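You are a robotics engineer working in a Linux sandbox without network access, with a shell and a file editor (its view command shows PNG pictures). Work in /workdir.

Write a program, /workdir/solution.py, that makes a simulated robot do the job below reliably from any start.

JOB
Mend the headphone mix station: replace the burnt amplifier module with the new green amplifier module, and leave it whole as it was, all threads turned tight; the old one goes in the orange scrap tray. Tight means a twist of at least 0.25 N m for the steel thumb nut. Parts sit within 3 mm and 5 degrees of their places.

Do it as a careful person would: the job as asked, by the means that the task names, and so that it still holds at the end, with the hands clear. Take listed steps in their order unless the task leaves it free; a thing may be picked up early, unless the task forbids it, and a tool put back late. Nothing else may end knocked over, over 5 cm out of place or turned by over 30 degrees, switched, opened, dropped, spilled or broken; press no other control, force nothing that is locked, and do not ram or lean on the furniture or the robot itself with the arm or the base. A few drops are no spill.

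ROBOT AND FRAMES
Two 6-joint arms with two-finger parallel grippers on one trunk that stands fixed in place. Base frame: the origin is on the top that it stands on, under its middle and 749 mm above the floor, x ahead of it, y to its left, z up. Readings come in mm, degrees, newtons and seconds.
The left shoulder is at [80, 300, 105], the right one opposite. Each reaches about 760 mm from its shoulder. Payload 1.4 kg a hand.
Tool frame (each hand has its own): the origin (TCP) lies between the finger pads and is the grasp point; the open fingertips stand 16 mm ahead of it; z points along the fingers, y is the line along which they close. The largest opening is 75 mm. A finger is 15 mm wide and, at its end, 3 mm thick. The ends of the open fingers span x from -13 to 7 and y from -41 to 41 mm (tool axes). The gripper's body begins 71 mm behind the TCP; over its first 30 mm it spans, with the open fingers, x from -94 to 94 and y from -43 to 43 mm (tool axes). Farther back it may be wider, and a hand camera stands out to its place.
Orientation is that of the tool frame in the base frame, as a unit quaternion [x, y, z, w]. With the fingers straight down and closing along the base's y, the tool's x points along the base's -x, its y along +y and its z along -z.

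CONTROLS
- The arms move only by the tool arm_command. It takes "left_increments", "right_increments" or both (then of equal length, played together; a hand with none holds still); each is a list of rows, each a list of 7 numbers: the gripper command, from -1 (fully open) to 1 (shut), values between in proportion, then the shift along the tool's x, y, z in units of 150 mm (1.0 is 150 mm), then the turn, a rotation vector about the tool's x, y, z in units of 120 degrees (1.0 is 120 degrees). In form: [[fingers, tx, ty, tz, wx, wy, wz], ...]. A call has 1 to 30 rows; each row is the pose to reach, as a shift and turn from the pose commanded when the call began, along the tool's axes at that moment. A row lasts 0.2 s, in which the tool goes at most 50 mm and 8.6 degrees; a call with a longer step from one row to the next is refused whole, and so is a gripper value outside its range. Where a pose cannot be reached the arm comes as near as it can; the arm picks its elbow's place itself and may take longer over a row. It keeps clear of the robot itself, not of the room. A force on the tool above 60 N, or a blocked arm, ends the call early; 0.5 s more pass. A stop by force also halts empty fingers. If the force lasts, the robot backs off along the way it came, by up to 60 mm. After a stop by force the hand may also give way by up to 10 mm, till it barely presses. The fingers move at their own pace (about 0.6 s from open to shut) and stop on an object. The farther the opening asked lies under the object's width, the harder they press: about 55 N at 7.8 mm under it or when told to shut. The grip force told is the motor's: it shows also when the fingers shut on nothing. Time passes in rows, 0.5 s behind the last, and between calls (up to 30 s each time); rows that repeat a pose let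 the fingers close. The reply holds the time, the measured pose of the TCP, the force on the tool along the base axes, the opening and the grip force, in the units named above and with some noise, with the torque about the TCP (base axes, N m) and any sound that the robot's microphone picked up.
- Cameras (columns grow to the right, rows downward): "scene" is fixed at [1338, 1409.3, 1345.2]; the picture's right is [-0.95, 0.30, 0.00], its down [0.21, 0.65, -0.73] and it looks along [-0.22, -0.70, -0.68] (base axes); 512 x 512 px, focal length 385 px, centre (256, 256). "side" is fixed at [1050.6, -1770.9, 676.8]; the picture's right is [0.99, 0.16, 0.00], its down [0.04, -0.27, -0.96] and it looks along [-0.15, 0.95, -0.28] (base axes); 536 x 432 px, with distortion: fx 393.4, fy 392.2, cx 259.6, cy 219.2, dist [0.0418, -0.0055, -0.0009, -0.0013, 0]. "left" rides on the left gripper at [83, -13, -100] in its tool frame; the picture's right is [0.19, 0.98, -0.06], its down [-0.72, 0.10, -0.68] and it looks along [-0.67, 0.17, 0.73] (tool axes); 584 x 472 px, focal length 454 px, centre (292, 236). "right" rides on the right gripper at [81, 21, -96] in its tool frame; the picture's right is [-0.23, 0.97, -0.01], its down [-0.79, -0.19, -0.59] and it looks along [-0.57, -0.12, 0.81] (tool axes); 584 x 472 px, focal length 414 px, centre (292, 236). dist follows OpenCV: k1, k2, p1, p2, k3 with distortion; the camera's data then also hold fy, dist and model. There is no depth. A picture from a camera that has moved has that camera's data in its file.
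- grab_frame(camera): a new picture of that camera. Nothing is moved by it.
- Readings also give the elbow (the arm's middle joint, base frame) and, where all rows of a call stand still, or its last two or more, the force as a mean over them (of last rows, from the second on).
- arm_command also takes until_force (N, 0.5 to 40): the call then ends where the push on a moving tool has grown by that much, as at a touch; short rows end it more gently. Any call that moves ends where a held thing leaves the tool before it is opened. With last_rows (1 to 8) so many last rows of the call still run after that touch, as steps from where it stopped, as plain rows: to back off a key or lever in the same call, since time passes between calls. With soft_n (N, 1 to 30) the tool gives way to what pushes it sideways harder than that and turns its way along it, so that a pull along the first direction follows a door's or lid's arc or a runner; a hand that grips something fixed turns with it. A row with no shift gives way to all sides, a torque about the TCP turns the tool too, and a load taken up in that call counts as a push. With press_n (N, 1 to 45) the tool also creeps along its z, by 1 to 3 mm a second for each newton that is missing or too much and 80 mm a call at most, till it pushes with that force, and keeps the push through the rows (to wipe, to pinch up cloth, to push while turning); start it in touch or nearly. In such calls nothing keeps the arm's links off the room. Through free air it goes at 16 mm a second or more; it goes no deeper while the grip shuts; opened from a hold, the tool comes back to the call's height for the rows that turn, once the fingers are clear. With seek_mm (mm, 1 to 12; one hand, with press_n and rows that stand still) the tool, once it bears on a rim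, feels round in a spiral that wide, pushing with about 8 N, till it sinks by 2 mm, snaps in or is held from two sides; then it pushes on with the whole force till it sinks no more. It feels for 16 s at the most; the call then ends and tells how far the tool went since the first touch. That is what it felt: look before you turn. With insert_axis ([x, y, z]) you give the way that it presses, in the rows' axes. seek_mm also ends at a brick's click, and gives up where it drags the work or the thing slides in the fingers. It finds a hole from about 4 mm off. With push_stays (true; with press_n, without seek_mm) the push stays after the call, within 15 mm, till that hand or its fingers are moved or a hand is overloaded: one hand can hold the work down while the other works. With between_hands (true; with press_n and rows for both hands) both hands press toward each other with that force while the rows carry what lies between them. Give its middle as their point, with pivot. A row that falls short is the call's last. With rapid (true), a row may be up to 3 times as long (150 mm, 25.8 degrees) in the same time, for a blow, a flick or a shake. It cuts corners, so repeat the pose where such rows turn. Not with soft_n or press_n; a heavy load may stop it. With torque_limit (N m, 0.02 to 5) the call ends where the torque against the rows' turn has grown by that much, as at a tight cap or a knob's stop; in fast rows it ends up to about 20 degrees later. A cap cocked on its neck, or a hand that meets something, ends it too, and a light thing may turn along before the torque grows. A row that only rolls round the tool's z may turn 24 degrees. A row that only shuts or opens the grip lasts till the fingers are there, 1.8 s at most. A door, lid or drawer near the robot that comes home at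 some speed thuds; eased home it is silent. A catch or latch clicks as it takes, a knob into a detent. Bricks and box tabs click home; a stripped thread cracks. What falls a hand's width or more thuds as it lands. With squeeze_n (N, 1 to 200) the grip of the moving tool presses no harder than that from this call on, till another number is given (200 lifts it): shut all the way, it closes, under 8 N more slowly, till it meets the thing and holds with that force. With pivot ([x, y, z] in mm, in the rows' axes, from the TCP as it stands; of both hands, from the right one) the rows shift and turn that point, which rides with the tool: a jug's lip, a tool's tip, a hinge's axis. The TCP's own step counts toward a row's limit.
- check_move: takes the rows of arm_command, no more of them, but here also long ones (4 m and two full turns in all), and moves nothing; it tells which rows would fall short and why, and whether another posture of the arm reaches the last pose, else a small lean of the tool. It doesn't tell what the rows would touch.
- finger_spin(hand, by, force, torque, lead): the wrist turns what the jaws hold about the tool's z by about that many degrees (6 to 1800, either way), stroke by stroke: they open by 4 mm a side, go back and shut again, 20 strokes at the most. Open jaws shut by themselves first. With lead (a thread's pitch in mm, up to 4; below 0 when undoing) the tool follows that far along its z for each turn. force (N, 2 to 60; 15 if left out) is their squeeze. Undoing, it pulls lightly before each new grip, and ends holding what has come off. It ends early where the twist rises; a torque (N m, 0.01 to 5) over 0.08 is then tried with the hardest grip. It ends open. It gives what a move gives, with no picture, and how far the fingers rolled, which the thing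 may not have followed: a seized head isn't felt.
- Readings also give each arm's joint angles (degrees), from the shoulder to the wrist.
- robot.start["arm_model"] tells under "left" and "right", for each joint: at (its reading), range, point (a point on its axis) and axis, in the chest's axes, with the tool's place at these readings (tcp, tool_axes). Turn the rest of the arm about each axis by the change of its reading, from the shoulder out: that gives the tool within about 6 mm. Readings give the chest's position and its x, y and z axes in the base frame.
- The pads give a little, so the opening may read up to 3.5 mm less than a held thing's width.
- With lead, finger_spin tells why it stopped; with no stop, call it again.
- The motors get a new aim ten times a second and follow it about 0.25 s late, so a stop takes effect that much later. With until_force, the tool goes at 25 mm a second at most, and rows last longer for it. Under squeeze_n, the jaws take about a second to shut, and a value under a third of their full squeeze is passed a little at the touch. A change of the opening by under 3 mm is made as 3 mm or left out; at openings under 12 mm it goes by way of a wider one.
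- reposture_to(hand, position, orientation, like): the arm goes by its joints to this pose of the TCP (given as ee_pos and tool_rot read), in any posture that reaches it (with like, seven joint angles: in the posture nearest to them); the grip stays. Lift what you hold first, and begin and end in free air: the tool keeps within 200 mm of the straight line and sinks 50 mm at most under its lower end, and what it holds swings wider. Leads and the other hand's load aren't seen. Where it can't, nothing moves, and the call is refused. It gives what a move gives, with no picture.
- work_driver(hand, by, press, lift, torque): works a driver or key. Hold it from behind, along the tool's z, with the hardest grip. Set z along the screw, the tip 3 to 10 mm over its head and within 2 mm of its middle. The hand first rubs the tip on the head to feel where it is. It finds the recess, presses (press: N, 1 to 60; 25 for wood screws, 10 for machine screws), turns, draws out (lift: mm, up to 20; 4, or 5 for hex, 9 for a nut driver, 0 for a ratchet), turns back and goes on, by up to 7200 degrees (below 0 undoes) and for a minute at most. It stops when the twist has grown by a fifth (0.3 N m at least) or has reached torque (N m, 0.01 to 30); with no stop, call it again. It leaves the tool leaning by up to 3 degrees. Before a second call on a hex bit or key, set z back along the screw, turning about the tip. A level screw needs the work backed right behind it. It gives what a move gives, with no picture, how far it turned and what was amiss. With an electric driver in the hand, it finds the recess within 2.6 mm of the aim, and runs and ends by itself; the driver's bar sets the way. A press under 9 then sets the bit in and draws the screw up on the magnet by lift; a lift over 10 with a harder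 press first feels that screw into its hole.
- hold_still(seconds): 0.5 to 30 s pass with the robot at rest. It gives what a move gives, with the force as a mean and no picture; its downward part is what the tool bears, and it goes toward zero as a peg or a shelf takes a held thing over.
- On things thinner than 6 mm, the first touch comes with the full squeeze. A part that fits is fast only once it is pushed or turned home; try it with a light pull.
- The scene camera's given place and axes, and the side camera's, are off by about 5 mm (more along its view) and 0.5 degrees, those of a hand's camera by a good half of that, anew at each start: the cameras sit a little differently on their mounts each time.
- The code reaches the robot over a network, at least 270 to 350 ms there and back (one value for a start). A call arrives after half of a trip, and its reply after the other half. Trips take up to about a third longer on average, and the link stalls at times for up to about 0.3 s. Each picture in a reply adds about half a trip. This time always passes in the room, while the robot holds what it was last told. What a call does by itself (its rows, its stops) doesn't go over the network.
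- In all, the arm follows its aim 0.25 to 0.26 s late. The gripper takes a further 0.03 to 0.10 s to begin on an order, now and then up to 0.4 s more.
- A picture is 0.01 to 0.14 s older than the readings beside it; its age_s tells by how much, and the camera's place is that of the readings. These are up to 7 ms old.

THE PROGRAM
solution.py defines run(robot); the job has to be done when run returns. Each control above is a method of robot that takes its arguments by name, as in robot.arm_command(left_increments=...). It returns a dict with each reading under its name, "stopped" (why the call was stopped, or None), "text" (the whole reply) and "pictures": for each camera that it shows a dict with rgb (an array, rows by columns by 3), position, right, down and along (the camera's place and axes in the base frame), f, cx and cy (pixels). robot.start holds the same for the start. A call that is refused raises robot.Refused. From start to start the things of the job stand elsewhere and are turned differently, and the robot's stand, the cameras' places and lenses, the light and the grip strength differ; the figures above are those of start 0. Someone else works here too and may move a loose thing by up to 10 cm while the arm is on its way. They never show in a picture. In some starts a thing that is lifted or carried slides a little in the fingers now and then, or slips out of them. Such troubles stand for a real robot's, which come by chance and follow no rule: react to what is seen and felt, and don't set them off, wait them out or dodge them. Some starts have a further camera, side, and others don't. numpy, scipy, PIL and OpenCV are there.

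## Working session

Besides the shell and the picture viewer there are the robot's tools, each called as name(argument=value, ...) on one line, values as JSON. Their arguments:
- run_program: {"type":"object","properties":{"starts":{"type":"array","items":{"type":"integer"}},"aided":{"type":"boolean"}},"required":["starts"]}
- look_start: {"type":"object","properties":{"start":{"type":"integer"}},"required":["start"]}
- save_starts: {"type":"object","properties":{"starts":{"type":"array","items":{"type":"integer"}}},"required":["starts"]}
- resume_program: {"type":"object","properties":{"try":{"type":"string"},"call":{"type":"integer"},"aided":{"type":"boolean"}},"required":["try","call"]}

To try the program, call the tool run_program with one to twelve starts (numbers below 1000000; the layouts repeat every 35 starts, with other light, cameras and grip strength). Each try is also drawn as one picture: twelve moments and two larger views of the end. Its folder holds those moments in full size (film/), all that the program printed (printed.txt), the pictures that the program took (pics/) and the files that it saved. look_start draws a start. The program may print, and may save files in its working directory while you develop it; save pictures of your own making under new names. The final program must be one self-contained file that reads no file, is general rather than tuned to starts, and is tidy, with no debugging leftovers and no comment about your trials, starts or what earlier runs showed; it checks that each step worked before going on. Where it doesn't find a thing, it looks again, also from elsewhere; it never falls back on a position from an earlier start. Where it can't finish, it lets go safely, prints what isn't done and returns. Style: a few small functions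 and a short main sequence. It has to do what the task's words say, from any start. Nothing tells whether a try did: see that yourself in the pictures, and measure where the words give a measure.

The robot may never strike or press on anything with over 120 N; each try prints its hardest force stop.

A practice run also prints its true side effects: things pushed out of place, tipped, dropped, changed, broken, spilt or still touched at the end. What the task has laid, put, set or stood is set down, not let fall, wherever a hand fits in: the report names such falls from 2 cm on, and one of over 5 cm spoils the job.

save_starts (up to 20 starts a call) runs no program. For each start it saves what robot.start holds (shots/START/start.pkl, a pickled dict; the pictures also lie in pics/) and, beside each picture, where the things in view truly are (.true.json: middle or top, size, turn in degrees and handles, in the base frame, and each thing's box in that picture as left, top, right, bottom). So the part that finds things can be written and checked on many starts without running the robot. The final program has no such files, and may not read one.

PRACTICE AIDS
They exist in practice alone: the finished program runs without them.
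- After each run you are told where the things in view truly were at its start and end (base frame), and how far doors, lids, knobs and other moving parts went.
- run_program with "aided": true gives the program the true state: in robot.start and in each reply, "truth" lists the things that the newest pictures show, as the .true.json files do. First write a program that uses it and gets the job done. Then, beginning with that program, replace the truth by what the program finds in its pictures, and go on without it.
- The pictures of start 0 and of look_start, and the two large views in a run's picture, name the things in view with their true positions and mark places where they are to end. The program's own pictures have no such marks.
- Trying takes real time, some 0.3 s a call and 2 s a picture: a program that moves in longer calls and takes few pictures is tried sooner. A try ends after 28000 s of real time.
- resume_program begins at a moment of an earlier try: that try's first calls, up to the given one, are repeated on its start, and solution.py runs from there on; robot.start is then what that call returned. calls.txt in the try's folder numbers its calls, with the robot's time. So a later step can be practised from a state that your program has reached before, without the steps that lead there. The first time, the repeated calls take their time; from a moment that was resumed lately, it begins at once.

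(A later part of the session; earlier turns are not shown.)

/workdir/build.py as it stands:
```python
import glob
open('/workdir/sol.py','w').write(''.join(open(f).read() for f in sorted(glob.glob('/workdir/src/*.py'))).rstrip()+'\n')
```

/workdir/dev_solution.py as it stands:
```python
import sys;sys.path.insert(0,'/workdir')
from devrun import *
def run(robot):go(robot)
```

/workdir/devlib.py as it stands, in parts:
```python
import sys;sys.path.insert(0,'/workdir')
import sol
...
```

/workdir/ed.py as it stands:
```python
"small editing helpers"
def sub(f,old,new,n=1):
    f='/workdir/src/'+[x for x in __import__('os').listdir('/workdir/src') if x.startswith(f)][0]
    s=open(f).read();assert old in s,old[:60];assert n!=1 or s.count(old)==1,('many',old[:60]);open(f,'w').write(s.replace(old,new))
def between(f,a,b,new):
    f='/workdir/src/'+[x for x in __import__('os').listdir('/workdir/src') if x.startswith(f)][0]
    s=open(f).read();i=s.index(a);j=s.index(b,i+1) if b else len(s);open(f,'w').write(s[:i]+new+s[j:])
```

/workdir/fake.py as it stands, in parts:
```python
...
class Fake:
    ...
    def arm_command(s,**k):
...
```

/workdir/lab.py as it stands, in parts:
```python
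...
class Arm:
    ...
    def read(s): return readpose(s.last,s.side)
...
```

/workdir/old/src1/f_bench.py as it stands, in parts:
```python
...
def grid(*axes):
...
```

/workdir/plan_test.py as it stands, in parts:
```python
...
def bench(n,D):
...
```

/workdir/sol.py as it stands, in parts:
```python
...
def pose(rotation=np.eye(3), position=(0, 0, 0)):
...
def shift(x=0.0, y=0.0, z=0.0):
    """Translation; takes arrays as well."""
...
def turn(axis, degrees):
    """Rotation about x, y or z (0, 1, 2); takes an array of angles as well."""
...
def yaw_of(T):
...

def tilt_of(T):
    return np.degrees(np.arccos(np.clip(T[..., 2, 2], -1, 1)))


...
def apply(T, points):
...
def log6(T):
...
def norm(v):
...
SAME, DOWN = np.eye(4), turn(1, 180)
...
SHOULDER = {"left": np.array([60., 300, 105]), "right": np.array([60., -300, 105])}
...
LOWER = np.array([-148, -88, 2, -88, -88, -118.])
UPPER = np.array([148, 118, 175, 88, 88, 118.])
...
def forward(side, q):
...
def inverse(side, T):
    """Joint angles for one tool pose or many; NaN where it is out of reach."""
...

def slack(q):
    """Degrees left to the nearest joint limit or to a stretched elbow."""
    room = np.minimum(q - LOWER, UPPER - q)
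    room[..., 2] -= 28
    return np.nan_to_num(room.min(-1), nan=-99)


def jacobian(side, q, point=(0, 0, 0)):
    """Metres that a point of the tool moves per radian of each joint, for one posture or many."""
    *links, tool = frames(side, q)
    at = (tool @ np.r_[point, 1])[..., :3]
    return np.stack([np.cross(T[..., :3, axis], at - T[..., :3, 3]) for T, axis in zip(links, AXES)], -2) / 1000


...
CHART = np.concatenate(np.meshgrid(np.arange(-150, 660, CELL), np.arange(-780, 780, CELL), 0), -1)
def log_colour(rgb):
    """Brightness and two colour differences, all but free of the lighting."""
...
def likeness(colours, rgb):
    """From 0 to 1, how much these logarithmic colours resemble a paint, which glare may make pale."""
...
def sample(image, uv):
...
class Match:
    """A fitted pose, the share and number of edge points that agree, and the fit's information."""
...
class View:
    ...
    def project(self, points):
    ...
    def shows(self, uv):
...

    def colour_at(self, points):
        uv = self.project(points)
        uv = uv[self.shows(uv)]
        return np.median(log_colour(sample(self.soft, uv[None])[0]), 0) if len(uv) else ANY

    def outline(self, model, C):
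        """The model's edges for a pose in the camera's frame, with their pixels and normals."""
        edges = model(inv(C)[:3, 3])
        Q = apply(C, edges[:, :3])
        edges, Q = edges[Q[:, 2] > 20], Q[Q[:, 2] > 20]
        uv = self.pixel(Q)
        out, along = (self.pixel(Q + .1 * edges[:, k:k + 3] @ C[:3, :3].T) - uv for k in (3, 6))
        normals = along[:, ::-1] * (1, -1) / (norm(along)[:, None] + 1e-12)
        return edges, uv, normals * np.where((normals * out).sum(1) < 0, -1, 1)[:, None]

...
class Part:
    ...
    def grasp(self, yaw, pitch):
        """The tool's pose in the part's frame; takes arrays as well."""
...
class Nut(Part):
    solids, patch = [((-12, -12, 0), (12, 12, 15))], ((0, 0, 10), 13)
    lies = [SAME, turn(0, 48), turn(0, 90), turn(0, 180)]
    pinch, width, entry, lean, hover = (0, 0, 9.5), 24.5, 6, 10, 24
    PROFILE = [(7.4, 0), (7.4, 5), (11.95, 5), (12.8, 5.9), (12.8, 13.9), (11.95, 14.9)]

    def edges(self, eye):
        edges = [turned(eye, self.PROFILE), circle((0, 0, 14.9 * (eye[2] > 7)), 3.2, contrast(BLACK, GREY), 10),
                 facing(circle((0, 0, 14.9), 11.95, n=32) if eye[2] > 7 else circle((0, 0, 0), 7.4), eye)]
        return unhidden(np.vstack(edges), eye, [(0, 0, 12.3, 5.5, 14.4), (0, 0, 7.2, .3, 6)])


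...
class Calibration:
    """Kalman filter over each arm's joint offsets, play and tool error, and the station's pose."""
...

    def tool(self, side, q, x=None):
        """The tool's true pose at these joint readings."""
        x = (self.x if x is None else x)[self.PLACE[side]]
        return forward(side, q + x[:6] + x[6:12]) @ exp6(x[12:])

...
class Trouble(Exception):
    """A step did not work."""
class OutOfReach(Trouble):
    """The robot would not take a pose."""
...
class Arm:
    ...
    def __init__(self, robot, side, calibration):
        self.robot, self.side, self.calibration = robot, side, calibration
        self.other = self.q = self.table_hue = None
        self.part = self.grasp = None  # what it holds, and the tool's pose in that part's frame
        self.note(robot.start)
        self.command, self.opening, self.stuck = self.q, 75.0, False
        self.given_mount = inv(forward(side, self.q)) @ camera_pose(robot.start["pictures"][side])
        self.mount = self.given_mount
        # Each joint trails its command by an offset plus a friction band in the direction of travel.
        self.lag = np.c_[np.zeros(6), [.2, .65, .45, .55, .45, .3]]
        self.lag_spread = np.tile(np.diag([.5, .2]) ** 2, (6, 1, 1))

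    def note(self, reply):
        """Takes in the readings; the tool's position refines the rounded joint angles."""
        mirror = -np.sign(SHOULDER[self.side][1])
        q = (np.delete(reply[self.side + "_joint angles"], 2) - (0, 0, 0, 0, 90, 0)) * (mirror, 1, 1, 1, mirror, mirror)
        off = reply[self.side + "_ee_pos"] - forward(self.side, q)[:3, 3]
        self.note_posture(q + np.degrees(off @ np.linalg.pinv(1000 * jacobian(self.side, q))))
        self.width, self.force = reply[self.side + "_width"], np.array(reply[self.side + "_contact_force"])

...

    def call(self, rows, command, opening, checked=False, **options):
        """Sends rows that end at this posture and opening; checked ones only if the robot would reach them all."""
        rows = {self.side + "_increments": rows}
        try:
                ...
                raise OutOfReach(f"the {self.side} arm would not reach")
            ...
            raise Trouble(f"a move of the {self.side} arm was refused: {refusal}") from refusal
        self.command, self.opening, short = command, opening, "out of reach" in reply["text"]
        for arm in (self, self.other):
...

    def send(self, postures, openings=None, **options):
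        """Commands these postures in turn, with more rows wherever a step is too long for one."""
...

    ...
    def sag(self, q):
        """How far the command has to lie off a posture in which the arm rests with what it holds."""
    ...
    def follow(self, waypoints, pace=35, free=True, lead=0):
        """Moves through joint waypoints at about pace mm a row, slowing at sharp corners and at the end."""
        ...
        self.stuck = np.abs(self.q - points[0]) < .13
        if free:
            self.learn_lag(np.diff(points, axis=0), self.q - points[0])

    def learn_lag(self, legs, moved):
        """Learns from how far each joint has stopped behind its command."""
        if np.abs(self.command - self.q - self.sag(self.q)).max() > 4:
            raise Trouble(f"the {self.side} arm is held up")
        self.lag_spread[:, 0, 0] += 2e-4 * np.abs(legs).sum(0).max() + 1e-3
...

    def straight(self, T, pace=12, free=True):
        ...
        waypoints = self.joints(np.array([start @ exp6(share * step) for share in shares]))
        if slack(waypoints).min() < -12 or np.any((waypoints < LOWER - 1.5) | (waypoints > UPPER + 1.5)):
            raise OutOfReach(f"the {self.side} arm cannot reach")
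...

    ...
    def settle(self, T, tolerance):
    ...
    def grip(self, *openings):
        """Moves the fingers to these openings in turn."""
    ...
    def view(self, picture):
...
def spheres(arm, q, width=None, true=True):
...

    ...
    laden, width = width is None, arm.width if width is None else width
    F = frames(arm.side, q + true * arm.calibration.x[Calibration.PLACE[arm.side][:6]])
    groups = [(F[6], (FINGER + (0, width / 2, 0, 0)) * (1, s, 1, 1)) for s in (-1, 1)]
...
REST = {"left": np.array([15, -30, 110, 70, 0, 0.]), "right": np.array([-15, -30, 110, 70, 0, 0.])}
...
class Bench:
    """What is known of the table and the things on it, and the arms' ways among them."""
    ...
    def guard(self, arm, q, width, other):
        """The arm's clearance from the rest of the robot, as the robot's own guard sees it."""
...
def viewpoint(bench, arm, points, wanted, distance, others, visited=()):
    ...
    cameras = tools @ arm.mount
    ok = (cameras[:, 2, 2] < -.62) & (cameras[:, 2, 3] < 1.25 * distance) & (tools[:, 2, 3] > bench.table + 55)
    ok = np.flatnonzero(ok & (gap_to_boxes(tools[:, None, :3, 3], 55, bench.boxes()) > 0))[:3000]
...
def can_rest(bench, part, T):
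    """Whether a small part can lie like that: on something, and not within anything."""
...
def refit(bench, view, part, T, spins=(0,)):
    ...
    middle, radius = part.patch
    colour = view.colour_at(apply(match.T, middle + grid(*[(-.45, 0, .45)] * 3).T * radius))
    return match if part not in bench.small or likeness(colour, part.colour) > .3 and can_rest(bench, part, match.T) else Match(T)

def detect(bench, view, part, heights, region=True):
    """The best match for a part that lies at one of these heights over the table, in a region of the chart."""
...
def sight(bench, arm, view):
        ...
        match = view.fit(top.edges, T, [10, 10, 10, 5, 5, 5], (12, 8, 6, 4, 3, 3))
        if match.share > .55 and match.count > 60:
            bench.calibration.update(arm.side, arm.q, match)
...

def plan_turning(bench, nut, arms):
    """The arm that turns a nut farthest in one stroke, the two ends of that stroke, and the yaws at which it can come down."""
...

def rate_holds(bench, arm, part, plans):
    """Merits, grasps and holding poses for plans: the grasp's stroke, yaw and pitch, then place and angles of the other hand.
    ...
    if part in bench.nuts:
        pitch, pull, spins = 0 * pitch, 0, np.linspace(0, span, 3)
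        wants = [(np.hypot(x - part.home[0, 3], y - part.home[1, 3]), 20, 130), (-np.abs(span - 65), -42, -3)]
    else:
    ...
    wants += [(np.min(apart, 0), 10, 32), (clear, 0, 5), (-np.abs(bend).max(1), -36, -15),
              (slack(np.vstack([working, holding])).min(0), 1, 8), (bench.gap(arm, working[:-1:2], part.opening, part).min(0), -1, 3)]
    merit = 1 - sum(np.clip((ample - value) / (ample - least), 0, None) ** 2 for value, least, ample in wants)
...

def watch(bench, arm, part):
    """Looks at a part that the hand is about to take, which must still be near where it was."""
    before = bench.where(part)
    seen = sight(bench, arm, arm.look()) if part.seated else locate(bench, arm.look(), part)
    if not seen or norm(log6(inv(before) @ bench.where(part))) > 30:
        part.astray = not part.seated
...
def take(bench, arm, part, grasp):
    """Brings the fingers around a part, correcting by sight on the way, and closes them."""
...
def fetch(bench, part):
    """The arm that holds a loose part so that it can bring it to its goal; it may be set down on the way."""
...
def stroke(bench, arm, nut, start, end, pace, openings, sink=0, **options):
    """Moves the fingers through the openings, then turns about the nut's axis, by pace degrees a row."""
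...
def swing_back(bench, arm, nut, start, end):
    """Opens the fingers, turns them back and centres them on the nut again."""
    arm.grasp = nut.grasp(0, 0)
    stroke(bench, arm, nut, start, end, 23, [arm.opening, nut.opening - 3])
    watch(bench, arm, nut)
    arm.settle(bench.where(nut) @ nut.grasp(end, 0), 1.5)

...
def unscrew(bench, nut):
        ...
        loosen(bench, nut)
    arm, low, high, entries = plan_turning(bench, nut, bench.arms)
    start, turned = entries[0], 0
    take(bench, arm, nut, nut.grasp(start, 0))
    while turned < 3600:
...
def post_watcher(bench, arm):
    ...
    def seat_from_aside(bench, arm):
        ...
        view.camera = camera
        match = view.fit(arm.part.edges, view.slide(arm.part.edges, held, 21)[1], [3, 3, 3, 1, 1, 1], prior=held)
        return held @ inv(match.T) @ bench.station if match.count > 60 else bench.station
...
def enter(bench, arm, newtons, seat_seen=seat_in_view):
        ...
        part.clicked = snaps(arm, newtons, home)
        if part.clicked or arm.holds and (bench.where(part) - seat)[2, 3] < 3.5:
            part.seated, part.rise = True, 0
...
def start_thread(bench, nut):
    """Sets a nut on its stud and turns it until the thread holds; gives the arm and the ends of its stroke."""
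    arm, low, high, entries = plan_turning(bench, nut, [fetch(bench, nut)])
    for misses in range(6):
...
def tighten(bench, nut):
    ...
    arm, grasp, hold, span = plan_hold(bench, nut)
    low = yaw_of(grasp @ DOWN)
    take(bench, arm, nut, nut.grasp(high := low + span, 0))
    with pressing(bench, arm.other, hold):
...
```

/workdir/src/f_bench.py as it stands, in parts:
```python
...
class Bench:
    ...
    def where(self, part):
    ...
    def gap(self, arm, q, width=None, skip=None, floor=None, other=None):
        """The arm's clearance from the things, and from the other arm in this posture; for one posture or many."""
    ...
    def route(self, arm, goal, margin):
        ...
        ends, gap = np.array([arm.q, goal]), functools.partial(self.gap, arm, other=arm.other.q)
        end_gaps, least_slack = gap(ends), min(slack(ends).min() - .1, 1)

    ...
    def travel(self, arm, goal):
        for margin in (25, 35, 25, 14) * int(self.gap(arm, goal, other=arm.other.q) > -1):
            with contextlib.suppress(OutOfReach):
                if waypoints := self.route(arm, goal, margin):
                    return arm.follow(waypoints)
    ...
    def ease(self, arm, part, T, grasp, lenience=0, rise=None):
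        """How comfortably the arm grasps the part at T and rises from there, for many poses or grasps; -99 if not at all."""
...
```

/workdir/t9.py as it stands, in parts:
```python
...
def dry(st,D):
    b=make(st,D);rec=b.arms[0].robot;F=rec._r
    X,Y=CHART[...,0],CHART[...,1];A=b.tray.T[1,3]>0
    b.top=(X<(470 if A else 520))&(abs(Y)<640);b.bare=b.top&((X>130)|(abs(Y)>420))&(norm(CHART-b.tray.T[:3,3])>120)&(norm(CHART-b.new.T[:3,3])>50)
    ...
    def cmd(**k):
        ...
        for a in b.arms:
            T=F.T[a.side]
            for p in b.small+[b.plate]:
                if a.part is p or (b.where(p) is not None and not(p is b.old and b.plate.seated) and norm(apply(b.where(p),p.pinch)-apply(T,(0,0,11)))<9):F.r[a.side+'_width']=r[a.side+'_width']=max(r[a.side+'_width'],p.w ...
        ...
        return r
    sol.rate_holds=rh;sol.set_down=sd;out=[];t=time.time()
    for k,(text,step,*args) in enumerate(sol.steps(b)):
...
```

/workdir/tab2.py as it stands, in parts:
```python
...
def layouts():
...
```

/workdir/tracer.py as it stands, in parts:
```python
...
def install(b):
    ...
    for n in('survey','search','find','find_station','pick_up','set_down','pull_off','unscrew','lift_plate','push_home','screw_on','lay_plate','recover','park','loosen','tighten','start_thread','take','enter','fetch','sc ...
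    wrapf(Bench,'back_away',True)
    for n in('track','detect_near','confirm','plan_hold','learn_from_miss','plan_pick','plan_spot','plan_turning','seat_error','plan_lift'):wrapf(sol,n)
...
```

```bash
cd /workdir && cat > solution.py <<'EOF'
import sys;sys.path.insert(0,'/workdir')
from devlib import *
def sync(robot,a,raw,q):
    T=forward(a.side,q)
    try:
        r=robot.reposture_to(hand=a.side,position=T[:3,3].tolist(),orientation=Rotation.from_matrix(T[:3,:3]).as_quat().tolist(),like=list(raw))
    except robot.Refused as e:
        print('refused',e);return
    a.note(r);a.command=q;print('sync',r['t'],r['stopped'],q-a.q,a.width,[l for l in r['text'].split('\n') if not l.startswith(('left_','right_','chest','t:'))])
def raw(a):
    m=-np.sign(SHOULDER[a.side][1]);return np.insert(a.q*(m,1,1,1,m,m)+(0,0,0,0,90,0),2,0).tolist()
def run(robot):
    b=Bench(robot);l,r=b.arms
    for a in b.arms:sync(robot,a,raw(a),a.q)
    l.grip(20)
    l.follow([REST['left']]);print(l.command-l.q,robot.hold_still(seconds=.5)['t']);sync(robot,l,raw(l),l.command)
    sync(robot,l,raw(l),l.command+2)
    for z in (60,40,30,24):
        q=inverse('left',shift(230,300,z)@DOWN);l.follow([q],free=False);print(z,l.command-l.q,l.force,robot.hold_still(seconds=.5)['t']);sync(robot,l,raw(l),l.command)
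        sync(robot,l,raw(l),l.command+(0,-.5,0,1,1,2))
    l.follow([inverse('left',shift(230,300,90)@DOWN)])
    for y in (120,80,65):
        for a,s in((l,1),(r,-1)):
            try:a.follow([inverse(a.side,shift(330,s*y,130)@DOWN)])
            except Trouble as e:print(e)
        print(y,b.guard(l,l.q,None,r.q),l.command-l.q,robot.hold_still(seconds=.5)['t']);sync(robot,l,raw(l),l.command)
EOF
```

```text
(no output)
```

run_program(starts=[0])

```text
start 0: the program ran to its end; ended at 48 s after 43 calls; force stops 0; side effects: none; picture: runs/048_start0/film.png
truly, at the start (base frame, mm): mix station case middle [244.0, -215.0, 20.0], turned 85.0 degrees; mix station faceplate middle [244.0, -215.0, 42.0], turned 85.0 degrees; green amplifier module middle [336.0, 318.0, 12.0], turned 138.0 degrees; steel thumb nut middle [203.0, -298.0, 41.0], turned 85.0 degrees; steel thumb nut middle [218.0, -127.0, 41.0], turned 85.0 degrees; red level knob middle [269.0, -302.0, 46.0], turned 85.0 degrees; yellow level knob middle [273.0, -260.0, 46.0], turned 85.0 degrees; green level knob middle [276.0, -218.0, 46.0], turned 85.0 degrees; blue level knob middle [280.0, -176.0, 46.0], turned 85.0 degrees; white level knob middle [283.0, -134.0, 46.0], turned 85.0 degrees; orange scrap tray top [218.0, 227.0, 4.0], turned -89.0 degrees; grey spares board middle [255.0, 248.0, -1.0], turned 105.0 degrees; orange scrap tray middle [218.0, 227.0, 11.0], turned -89.0 degrees; blue album cassette middle [237.0, -356.0, -272.0], turned -172.0 degrees; black stylus scale middle [275.0, 219.0, -296.0], turned 98.0 degrees; pink polishing cloth middle [95.0, -600.0, 9.0], its own corners [[110.0, -711.0, -8.0], [89.0, -618.0, -9.0], [3.0, -545.0,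 -9.0], [192.0, -581.0, -9.0]], 32% lying open
truly, at the end (base frame, mm): mix station case middle [244.0, -215.0, 20.0], turned 85.0 degrees; mix station faceplate middle [244.0, -215.0, 42.0], turned 85.0 degrees; green amplifier module middle [336.0, 318.0, 12.0], turned 138.0 degrees; steel thumb nut middle [203.0, -298.0, 41.0], turned 85.0 degrees; steel thumb nut middle [218.0, -127.0, 41.0], turned 85.0 degrees; red level knob middle [269.0, -302.0, 46.0], turned 85.0 degrees; yellow level knob middle [273.0, -260.0, 46.0], turned 85.0 degrees; green level knob middle [276.0, -218.0, 46.0], turned 85.0 degrees; blue level knob middle [280.0, -176.0, 46.0], turned 85.0 degrees; white level knob middle [283.0, -134.0, 46.0], turned 85.0 degrees; orange scrap tray top [218.0, 227.0, 4.0], turned -89.0 degrees; orange scrap tray middle [218.0, 227.0, 11.0], turned -89.0 degrees; grey spares board middle [255.0, 248.0, -1.0], turned 105.0 degrees; walnut record brush middle [280.0, 94.0, -291.0], turned 88.0 degrees; silver record weight middle [288.0, -116.0, -288.0], turned 95.0 degrees; green bubble level middle [284.0, -21.0, -296.0], turned 91.0 degrees
sync 0.9 None [0. 0. 0. 0. 0. 0.] 75.0 []
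sync 1.9 None [0. 0. 0. 0. 0. 0.] 75.0 []
[ 0.15 -0.67  1.01 -0.92 -0.08  0.46] 7.2
sync 8.2 None [ 0.19 -0.51  0.49 -0.58 -0.01  0.37] 19.9 []
sync 9.2 None [0.31 0.39 0.45 0.39 0.57 0.48] 19.9 []
60 [-0.24  0.64  0.42 -0.52 -0.53 -0.26] [-0.4  0.9  1.3] 13.0
sync 14.0 None [-0.2   0.67  0.42 -0.56 -0.48 -0.25] 19.9 []
sync 15.0 None [-0.24  0.11  0.25  0.26  0.27  0.34] 19.9 []
40 [-0.04  0.21  0.64 -0.57 -0.27 -0.15] [ 0.1 -0.3  1.5] 17.5
sync 18.5 None [-0.07  0.21  0.63 -0.58 -0.34 -0.16] 19.9 []
sync 19.5 None [ 0.04 -0.18  0.47  0.24  0.55  0.74] 19.9 []
30 [ 0.12  0.44  0.56 -0.88 -0.25 -0.26] [-0.2  0.6  1.9] 22.0
sync 22.9 None [ 0.12  0.35  0.57 -0.89 -0.25 -0.26] 19.9 []
sync 23.9 None [-0.1  -0.35  0.31 -0.04  0.57  0.44] 19.9 []
24 [-0.12  0.44  0.38 -0.47 -0.16 -0.26] [-0.5  0.9  1.7] 26.5
sync 27.5 None [-0.1   0.44  0.37 -0.48 -0.18 -0.25] 19.9 []
sync 28.5 None [-0.1  -0.03  0.34  0.24  0.42  0.35] 19.9 []
120 102.69777931283258 [-0.35  0.44 -0.16  0.26 -0.81 -0.29] 37.2
sync 38.2 None [-0.35  0.44 -0.16  0.26 -0.81 -0.29] 19.9 []
80 15.193853185779105 [-0.22  0.76 -0.63  0.54 -0.79 -0.32] 42.9
sync 43.9 None [-0.22  0.76 -0.63  0.54 -0.79 -0.32] 19.9 []
the left arm cannot reach
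the right arm cannot reach
65 13.777597852041438 [-0.01 -0.    0.01  0.01  0.    0.  ] 47.2
sync 48.2 None [-0.04  0.06  0.06 -0.01 -0.12 -0.1 ] 19.9 []
```

```bash
cd /workdir && cp -r src old/src_ctx8 && cat > x.py <<'EOF'
from ed import *
# joint limits per arm
between('a_','def slack(q):','def jacobian','')
sub('a_','''def tilt_of(T):''','''def pitch_of(T):
    return -np.degrees(np.arcsin(T[2, 0]))


def tilt_of(T):''')
sub('e_','''    def call(self, rows,''','''    def slack(self, q, elbow=28):
        """Degrees left to a nearly stretched elbow or to a joint's limit, which binds both its read and its true angle."""
        error = 1.4 * self.calibration.offsets(self.side)
        room = np.minimum(q + error.clip(max=0) - LOWER, UPPER - q - error.clip(min=0)) - (0, 0, elbow, 0, 0, 0)
        return np.nan_to_num(room.min(-1), nan=-99)

    def call(self, rows,''')
sub('d_','''    def tool(self, side, q, x=None):''','''    def offsets(self, side):
        return self.x[self.PLACE[side][:6]]

    def tool(self, side, q, x=None):''')
sub('e_','arm.calibration.x[Calibration.PLACE[arm.side][:6]]','arm.calibration.offsets(arm.side)')
sub('e_','if slack(waypoints).min() < -12 or np.any((waypoints < LOWER - 1.5) | (waypoints > UPPER + 1.5)):','if self.slack(waypoints, elbow=17).min() < -1.5:')
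sub('f_','slack(','arm.slack(',9);sub('f_','least_arm.slack','least_slack',9) if 'least_arm.slack' in open('src/f_bench.py').read() else 0
sub('h_','(slack(np.vstack([working, holding])).min(0), 1, 8), (bench.gap(arm, working[:-1:2], part.opening, part).min(0), -1, 3)]',
 '''(np.minimum(arm.slack(working).min(0), holder.slack(holding).min(0)), 1, 8),
              (bench.gap(arm, working[:-1:2], part.opening, part).min(0), -1, 3)]''')
sub('g_','''(tools[:, 2, 3] > bench.table + 55)''','''(tools[:, 2, 3] > bench.table + 55) & (arm.slack(q) > 4)''')
# command after a stop
sub('e_','''self.command, self.opening, self.stuck = self.q, 75.0, False''','''self.command, self.opening, self.stuck = self.q, 75.0, False
        self.adrift = False  # whether the robot's own command is known only roughly, as after a stop''')
sub('e_','''        mirror = -np.sign(SHOULDER[self.side][1])
        q = (np.delete(reply[self.side + "_joint angles"], 2)''','''        self.angles, mirror = list(reply[self.side + "_joint angles"]), -np.sign(SHOULDER[self.side][1])
        q = (np.delete(self.angles, 2)''')
between('e_','''        self.command, self.opening, short =''','''    def send(''','''        self.command, self.opening, short, before = command, opening, "out of reach" in reply["text"], self.other.q
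        self.note(reply)
        self.other.note(reply)
        if reply["stopped"] or short:  # the robot has set the command to the reading of that moment
            self.command, self.adrift = self.q, True
        if reply["stopped"]:
            self.other.command, self.other.adrift = before, True
        elif short:
            raise OutOfReach(f"the {self.side} arm cannot reach")
        return reply

    def anchor(self):
        """Tells the robot to stay where it is, by an absolute pose, so that its command is known again."""
        command = np.clip(self.q + self.sag(self.q), LOWER, UPPER)
        T = forward(self.side, command)
        with contextlib.suppress(self.robot.Refused):
            reply = self.robot.reposture_to(hand=self.side, position=T[:3, 3].tolist(), like=self.angles,
                                            orientation=Rotation.from_matrix(T[:3, :3]).as_quat().tolist())
            self.note(reply)
            self.command, self.adrift = command, bool(reply["stopped"])

''')
sub('e_','''        if free:
            self.learn_lag''','''        if free and not self.adrift:
            self.learn_lag''')
sub('e_','''        if np.abs(self.command - self.q - self.sag(self.q)).max() > 4:
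            raise''','''        behind = np.abs(self.command - self.q - self.sag(self.q)).max()
        self.adrift = behind > 2.4
        if behind > 4:
            raise''')
sub('f_','''            with contextlib.suppress(OutOfReach):
                if waypoints := self.route''','''            if arm.adrift:
                arm.anchor()
            with contextlib.suppress(OutOfReach):
                if waypoints := self.route''')
# sight
sub('g_','''        if match.share > .55 and match.count > 60:''','''        if match.share > .55 and match.count > 60 or 0 < reach < 30 and match.worth > 1.1:''')
# glare
between('b_','    def colour_at(','    def outline(','''    def share_painted(self, points, colour):
        """The share of these points that show a paint, or glare that may hide it."""
        uv = self.project(points)
        rgb, shown = sample(self.soft, uv[None])[0], self.shows(uv)
        return np.sum(shown & ((likeness(log_colour(rgb), colour) > .3) | (rgb.min(1) > 190))) / max(shown.sum(), 1)

''')
between('g_','    colour = view.colour_at(','def detect(','''    painted = view.share_painted(apply(match.T, middle + grid(*[(-.45, 0, .45)] * 3).T * radius), part.colour)
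    return match if part not in bench.small or painted > .45 and can_rest(bench, part, match.T) else Match(T)


''')
# plate
sub('i_','[3, 3, 3, 1, 1, 1], prior=held','[3, 3, .4, 1, 1, 1], prior=held')
sub('i_','(bench.where(part) - seat)[2, 3] < 3.5:','(bench.where(part) - seat)[2, 3] < max(3.5, .3 * part.entry):')
# nuts with a pitched grasp
sub('c_','(0, 0, 9.5), 24.5, 6, 10, 24','(0, 0, 9.5), 24.5, 6, 22, 24')
between('h_','def plan_turning(','def rate_holds','''def plan_turning(bench, nut, arms, pitches):
    """The arm and pitch that turn a nut farthest in one stroke, the ends of that stroke, and the yaws at which it can come down."""
    options, yaws = [], np.arange(0, 720, 5)
    for arm, pitch in itertools.product(arms, pitches):
        turning, rising = (bench.ease(arm, nut, bench.station @ nut.home, nut.grasp(yaws, pitch), 2 * (arm.part is nut), rise)
                           for rise in (14, nut.hover))
        for k in range(72):
            span = np.arange(k, k + np.argmin(np.r_[turning[k:k + 43] > 0, 0]))
            if len(span) > 6 and rising[span].max() > 0:
                merit = len(span) * (1 - abs(pitch) / 40) + turning[span].min() / 10 + bench.random.normal(0, bench.caution)
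                entries = yaws[span[rising[span] > 0]]
                options.append((merit, arm, pitch, *yaws[span[[0, -1]]], bench.random.permutation(entries) if bench.caution else entries))
    if not options:
        raise Trouble(f"no hand can turn the {nut.name}")
    return max(options, key=lambda option: option[0])[1:]


''')
sub('h_','''        pitch, pull, spins = 0 * pitch, 0, np.linspace(0, span, 3)
        wants = [(np.hypot(x - part.home[0, 3], y - part.home[1, 3]), 20, 130), (-np.abs(span - 65), -42, -3)]''',
'''        pitch, pull, spins = pitch / 2, 0, np.linspace(0, span, 3)
        wants = [(np.hypot(x - part.home[0, 3], y - part.home[1, 3]), 20, 130), (-np.abs(span - 65), -42, -3), (-np.abs(pitch), -24, 0)]''')
sub('i_','''    arm.grasp = nut.grasp(0, 0)
    stroke(bench, arm, nut, start, end, 23, [arm.opening, nut.opening - 3])
    watch(bench, arm, nut)
    arm.settle(bench.where(nut) @ nut.grasp(end, 0), 1.5)''','''    arm.grasp = nut.grasp(end, pitch_of(arm.grasp @ DOWN))
    stroke(bench, arm, nut, start, end, 23, [arm.opening, nut.opening - 3])
    watch(bench, arm, nut, needed=False)
    arm.settle(bench.where(nut) @ arm.grasp, 1.5)''')
sub('i_','''def watch(bench, arm, part):''','''def watch(bench, arm, part, needed=True):''')
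sub('i_','''    if not seen or norm(''','''    if needed and not seen or norm(''')
sub('i_','''    watch(bench, arm, part)
    arm.settle(bench.where(part) @ grasp, 1.2)''','''    watch(bench, arm, part, needed=not part.seated)
    arm.settle(bench.where(part) @ grasp, 1.2)''')
sub('i_','''    arm, low, high, entries = plan_turning(bench, nut, bench.arms)''','''    arm, pitch, low, high, entries = plan_turning(bench, nut, bench.arms, nut.pitches[:3])''')
sub('i_','nut.grasp(start, 0))','nut.grasp(start, pitch))')
sub('i_','''    arm, low, high, entries = plan_turning(bench, nut, [fetch(bench, nut)])''','''    arm = fetch(bench, nut)
    *_, low, high, entries = plan_turning(bench, nut, [arm], [pitch_of(arm.grasp @ DOWN)])''')
sub('i_','''    low = yaw_of(grasp @ DOWN)
    take(bench, arm, nut, nut.grasp(high := low + span, 0))''','''    low, high = yaw_of(grasp @ DOWN) + np.array([0, span])
    take(bench, arm, nut, turn(2, span) @ grasp)''')
EOF
python x.py && grep -n "slack" src/*.py | cut -c1-170 && python build.py && cat t8.py | head -40
```

```text
src/e_arm.py:58:    def slack(self, q, elbow=28):
src/e_arm.py:175:        if self.slack(waypoints, elbow=17).min() < -1.5:
src/f_bench.py:91:        end_gaps, least_slack = gap(ends), min(arm.slack(ends).min() - .1, 1)
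src/f_bench.py:97:                bad = (gap(q[k:k + 16]) < wanted[k:k + 16]) | (arm.slack(q[k:k + 16]) < least_slack)
src/f_bench.py:112:                aim = aims[np.argmax(np.minimum(gap(aims), 90) - 99 * (arm.slack(aims) < 2))]
src/f_bench.py:131:            if self.guard(arm, arm.q, None, arm.other.q) < 20 or arm.slack(arm.command) < 0:
src/f_bench.py:140:            arm.send([arm.q + arm.sag(arm.q) + steps[np.argmax(merit + 20 * np.minimum(arm.slack(arm.q + steps), 1))]])
src/f_bench.py:154:        room = np.minimum(arm.slack(low), arm.slack(high)) - 3 + lenience
src/g_seeing.py:21:    ok = (cameras[:, 2, 2] < -.62) & (cameras[:, 2, 3] < 1.25 * distance) & (tools[:, 2, 3] > bench.table + 55) & (arm.slack(q) > 4)
src/h_planning.py:126:              (np.minimum(arm.slack(working).min(0), holder.slack(holding).min(0)), 1, 8),
from fake import *
from tab2 import layouts
import resource
def make(st,D):
    b=Bench(Rec(Fake(st)));S=D['mix station case'];b.calibration.restart_station(level(*S['centre'][:2],S['centre'][2]+14,S['yaw']));b.explored=True
    t=D['orange scrap tray'];b.tray.T=level(*t['centre'][:2],t['centre'][2]-11,t['yaw'])
    m=D.get('green amplifier module',dict(centre=[332,313,14],yaw=40));b.new.T=level(*m['centre'],m['yaw'])@turn(0,m.get('tilt') or 0)@shift(z=-12)
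    return b
if __name__=='__main__':
  L=layouts()
  for st in map(int,sys.argv[1:]):
    b=make(st,L[st]);out=[];t=time.time()
    for p in b.knobs+[b.old]:
        if p is b.old:
            for n in b.nuts:
                try:a,y0,y1=plan_turning(b,n,b.arms);out.append(f'N{a.side[0]}{y1-y0}')
                except Trouble:out.append('Nfail')
                n.seated=False
            b.plate.seated=False
        try:a,g,h=plan_pull(b,p);out.append('%s%.0f'%(a.side[0],b.why[0])+(' p%.0f g%.0f b%.0f c%.0f bend%.0f (%.0f,%.0f) l%.0f'%(tilt_of(g@DOWN),*b.why[1:]) if p is b.old else ''))
        except Trouble:out.append('FAIL|')
        p.seated=False
    print(st,*out,'cpu%.0f'%(time.time()-t),flush=True)
  print(resource.getrusage(0).ru_maxrss/1e3)
```

```bash
cd /workdir && cat > x.py <<'EOF'
from ed import *
sub('h_','''    for arm, pitch in itertools.product(arms, pitches):
        turning, rising = (bench.ease(arm, nut, bench.station @ nut.home, nut.grasp(yaws, pitch), 2 * (arm.part is nut), rise)
                           for rise in (14, nut.hover))''','''    for arm, pitch, lenience in itertools.product(arms, pitches, (0, 2)):
        turning, rising = (bench.ease(arm, nut, bench.station @ nut.home, nut.grasp(yaws, pitch), lenience, rise)
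                           for rise in (14, nut.hover))''')
sub('h_','len(span) * (1 - abs(pitch) / 40)','len(span) * (1 - abs(pitch) / 40) / (1 + lenience / 2)')
s=open('t9.py').read()
s=s.replace("T=F.T[a.side]\n","T=b.calibration.tool(a.side,inverse(a.side,F.T[a.side]))\n").replace("    X,Y=CHART","    for a in b.arms:a.lag[:,1]=.05;b.calibration.x[Calibration.PLACE[a.side][:6]]=eval(os.environ.get('OFF','0'))\n    X,Y=CHART")
s=s.replace("    sol.rate_holds=rh;","    def pt(*a):\n        r=plan_turning(*a);out.append('<%s p%.0f %d>'%(r[0].side[0],r[1],r[3]-r[2]));return r\n    sol.plan_turning=pt;sol.rate_holds=rh;")
open('t9.py','w').write(s)
EOF
python x.py && python build.py && export OMP_NUM_THREADS=1 OFF="(0,0,0,3.4,0,0)" && (python t9.py 26 14 13 > /tmp/a.txt 2>&1 & python t9.py 9 1 0 > /tmp/b.txt 2>&1; wait); cat /tmp/a.txt /tmp/b.txt
```

```text
Traceback (most recent call last):
  File "/workdir/t9.py", line 38, in <module>
    for st in map(int,sys.argv[1:]):dry(st,L[st])
                                    ~~~^^^^^^^^^^
  File "/workdir/t9.py", line 33, in dry
    try:step(b,*args);out.append('%.0f'%(rec.t-t0))
        ~~~~^^^^^^^^^
  File "/workdir/sol.py", line 1901, in screw_on
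    arm, low, high = start_thread(bench, nut)
                     ~~~~~~~~~~~~^^^^^^^^^^^^
  File "/workdir/sol.py", line 1863, in start_thread
    arm = fetch(bench, nut)
  File "/workdir/sol.py", line 1604, in fetch
    arm = pick_up(bench, part)
  File "/workdir/sol.py", line 1595, in pick_up
    take(bench, arm, part, grasp)
    ~~~~^^^^^^^^^^^^^^^^^^^^^^^^^
  File "/workdir/sol.py", line 1539, in take
    bench.go(arm, above(bench.where(part) @ grasp, part.hover))
    ~~~~~~~~^^^^^^^^^^^^^^^^^^^^^^^^^^^^^^^^^^^^^^^^^^^^^^^^^^^
  File "/workdir/sol.py", line 1109, in go
    self.rest(arm.other)
    ~~~~~~~~~^^^^^^^^^^^
  File "/workdir/sol.py", line 1105, in rest
    self.travel(arm, REST[arm.side])
    ~~~~~~~~~~~^^^^^^^^^^^^^^^^^^^^^
  File "/workdir/sol.py", line 1088, in travel
    arm.anchor()
    ~~~~~~~~~~^^
  File "/workdir/sol.py", line 745, in anchor
    reply = self.robot.reposture_to(hand=self.side, position=T[:3, 3].tolist(), like=self.angles,
            ^^^^^^^^^^^^^^^^^^^^^^^
  File "/workdir/devlib.py", line 16, in __getattr__
    f=getattr(s._r,n)
AttributeError: 'Fake' object has no attribute 'reposture_to'
Traceback (most recent call last):
  File "/workdir/t9.py", line 38, in <module>
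    for st in map(int,sys.argv[1:]):dry(st,L[st])
                                    ~~~^^^^^^^^^^
  File "/workdir/t9.py", line 33, in dry
    try:step(b,*args);out.append('%.0f'%(rec.t-t0))
        ~~~~^^^^^^^^^
  File "/workdir/sol.py", line 1901, in screw_on
    arm, low, high = start_thread(bench, nut)
                     ~~~~~~~~~~~~^^^^^^^^^^^^
  File "/workdir/sol.py", line 1863, in start_thread
    arm = fetch(bench, nut)
  File "/workdir/sol.py", line 1604, in fetch
    arm = pick_up(bench, part)
  File "/workdir/sol.py", line 1595, in pick_up
    take(bench, arm, part, grasp)
    ~~~~^^^^^^^^^^^^^^^^^^^^^^^^^
  File "/workdir/sol.py", line 1539, in take
    bench.go(arm, above(bench.where(part) @ grasp, part.hover))
    ~~~~~~~~^^^^^^^^^^^^^^^^^^^^^^^^^^^^^^^^^^^^^^^^^^^^^^^^^^^
  File "/workdir/sol.py", line 1109, in go
    self.rest(arm.other)
    ~~~~~~~~~^^^^^^^^^^^
  File "/workdir/sol.py", line 1105, in rest
    self.travel(arm, REST[arm.side])
    ~~~~~~~~~~~^^^^^^^^^^^^^^^^^^^^^
  File "/workdir/sol.py", line 1088, in travel
    arm.anchor()
    ~~~~~~~~~~^^
  File "/workdir/sol.py", line 745, in anchor
    reply = self.robot.reposture_to(hand=self.side, position=T[:3, 3].tolist(), like=self.angles,
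            ^^^^^^^^^^^^^^^^^^^^^^^
  File "/workdir/devlib.py", line 16, in __getattr__
    f=getattr(s._r,n)
AttributeError: 'Fake' object has no attribute 'reposture_to'
```

```bash
cd /workdir && cat >> fake.py <<'EOF'
    def reposture_to(s,hand,position,orientation,like):
        s.T[hand]=pose(Rotation.from_quat(orientation).as_matrix(),position)
        return s.arm_command(**{hand+'_increments':[[1-s.r[hand+'_width']/37.5]+[0]*6]})
EOF
export OMP_NUM_THREADS=1 OFF="(0,0,0,3.4,0,0)" && (python t9.py 26 14 13 > /tmp/a.txt 2>&1 & python t9.py 9 1 0 > /tmp/b.txt 2>&1; wait); tail -n 5 /tmp/a.txt /tmp/b.txt
```

```text
==> /tmp/a.txt <==
Traceback (most recent call last):
  File "/workdir/t9.py", line 38, in <module>
    for st in map(int,sys.argv[1:]):dry(st,L[st])
                                           ~^^^^
KeyError: 14

==> /tmp/b.txt <==
9 0 49 63 50 51 57 (r0.82) (l0.76) <r p0 210> 159 (r1.00) <r p0 210> 148 34 91 41 51 <r p0 210> (r0.81) (l0.75) 175 <r p-0 210> (r1.00) 164 47 34 35 32 31 total 1311 cpu 76
1 0 47 53 48 47 48 (r0.84) (l0.54) <r p0 210> 165 (r1.00) <r p0 210> 156 28 68 69 42 <r p0 210> (r0.79) (l0.54) 176 <r p-0 210> (r1.00) 159 39 31 37 33 33 total 1278 cpu 69
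0 0 52 48 55 56 53 (r0.92) (l-9.00) <r p0 100> 193 (r0.60) (l0.90) <r p0 210> 148 34 91 47 66 <r p0 100> (r0.92) (l-9.00) 205 <r p-0 210> (r0.58) (l0.90) 166 43 34 35 34 32 total 1391 cpu 78
```

```bash
cd /workdir && head -1 /tmp/a.txt; python -c "
from tab2 import layouts
print(sorted(layouts()))"; export OMP_NUM_THREADS=1 OFF="(0,0,0,3.4,0,0)" && (python t9.py 49 13 > /tmp/a.txt 2>&1 & OFF="(0,0,0,0,0,0)" python t9.py 26 49 > /tmp/b.txt 2>&1; wait); tail -n 5 /tmp/a.txt /tmp/b.txt
```

```text
26 0 52 57 49 48 50 (r1.00) <r p0 210> 151 (l0.90) (r0.76) <l p-12 195> 153 32 95 35 54 <r p0 210> (r1.00) 163 <l p-12 195> (l0.90) (r0.75) 160 42 31 32 40 34 total 1278 cpu 73
[0, 1, 2, 3, 4, 5, 6, 7, 8, 9, 10, 11, 12, 13, 15, 16, 17, 18, 19, 20, 21, 22, 23, 24, 25, 26, 27, 28, 29, 30, 31, 32, 33, 34, 35, 36, 49]
==> /tmp/a.txt <==
49 0 57 46 46 44 51 (r1.00) <r p0 210> 153 (l0.98) <l p-12 210> 160 33 60 39 59 <r p0 210> (r1.00) 160 <l p0 210> (l0.98) 167 49 32 34 32 42 total 1265 cpu 55
13 0 56 65 50 55 47 (r1.00) <l p0 200> 158 (l1.00) <l p0 210> 152 34 55 40 45 <l p0 200> (r1.00) 166 <l p-0 210> (l1.00) 159 37 30 32 41 35 total 1259 cpu 68

==> /tmp/b.txt <==
26 0 50 50 54 50 52 (r1.00) <r p0 210> 145 (l0.92) (r0.79) <l p-12 210> 165 43 145 34 53 <r p0 210> (r1.00) [screw the left thumb nut tight: the station cannot be held down] total 990 cpu 61
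49 0 51 52 46 45 51 (r1.00) <r p0 210> 157 (l0.99) <l p0 210> 157 32 [put the burnt module in the scrap tray: the station cannot be held down] total 619 cpu 40
```

```bash
cd /workdir && cat > x.py <<'EOF'
from t9 import *
L=layouts();os.chdir('/tmp')
st=Arm.straight
def s(a,T,*r,**k):
    st(a,T,*r,**k)
    e=log6(inv(T)@a.tool)
    if norm(e[:3])>1.8:print(sys._getframe(1).f_code.co_name,a.side,e,a.command-a.q,a.lag.T,a.adrift)
Arm.straight=s
dry(49,L[49])
EOF
OMP_NUM_THREADS=1 python x.py | tail -12
```

```text
lift_plate right [ -7.42  -3.74 -13.75   1.23  -2.54  -0.23] [ 0.06 -0.08  0.14 -0.08  0.04 -0.03] [[ 0.02 -0.07  0.09 -0.05  0.02 -0.04]
 [ 0.05  0.05  0.05  0.05  0.05  0.05]] False
sd right [-2.88 -0.1  -2.15  0.15 -0.68 -0.07] [ 0.02 -0.03  0.03 -0.04  0.02 -0.07] [[ 0.05  0.51  0.58  0.21 -0.48  0.02]
 [ 0.05  0.08  0.09  0.05  0.08  0.06]] False
rise right [ 5.06  1.16  2.96 -0.38  1.28  0.04] [ 0.02 -0.03  0.03 -0.04  0.02 -0.06] [[ 0.05  0.36  0.41  0.1  -0.48  0.02]
 [ 0.05  0.12  0.14  0.05  0.08  0.06]] False
pressing right [ 0.12  3.42  1.11 -0.32 -0.15  0.4 ] [ 0.02 -0.02  0.03  0.01  0.02 -0.08] [[ 0.01  0.01  0.24  0.04 -0.12 -0.01]
 [ 0.05  0.1   0.16  0.05  0.07  0.06]] False
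49 0 51 52 46 45 51 (r1.00) <r p0 210> 157 (l0.99) <l p0 210> 157 32 [put the burnt module in the scrap tray: the station cannot be held down] total 619 cpu 39
```

```bash
cd /workdir && cp dev_solution.py solution.py && sed -i "s/wrapf(Bench,'back_away',True)/wrapf(Bench,'back_away',True);wrapf(Arm,'anchor',after=lambda a:f'{a.adrift} {a.command-a.q}')/" tracer.py && rm -rf runs/04[0-6]*/view_*.pkl; du -sh runs
```

```text
2.2G	runs
```

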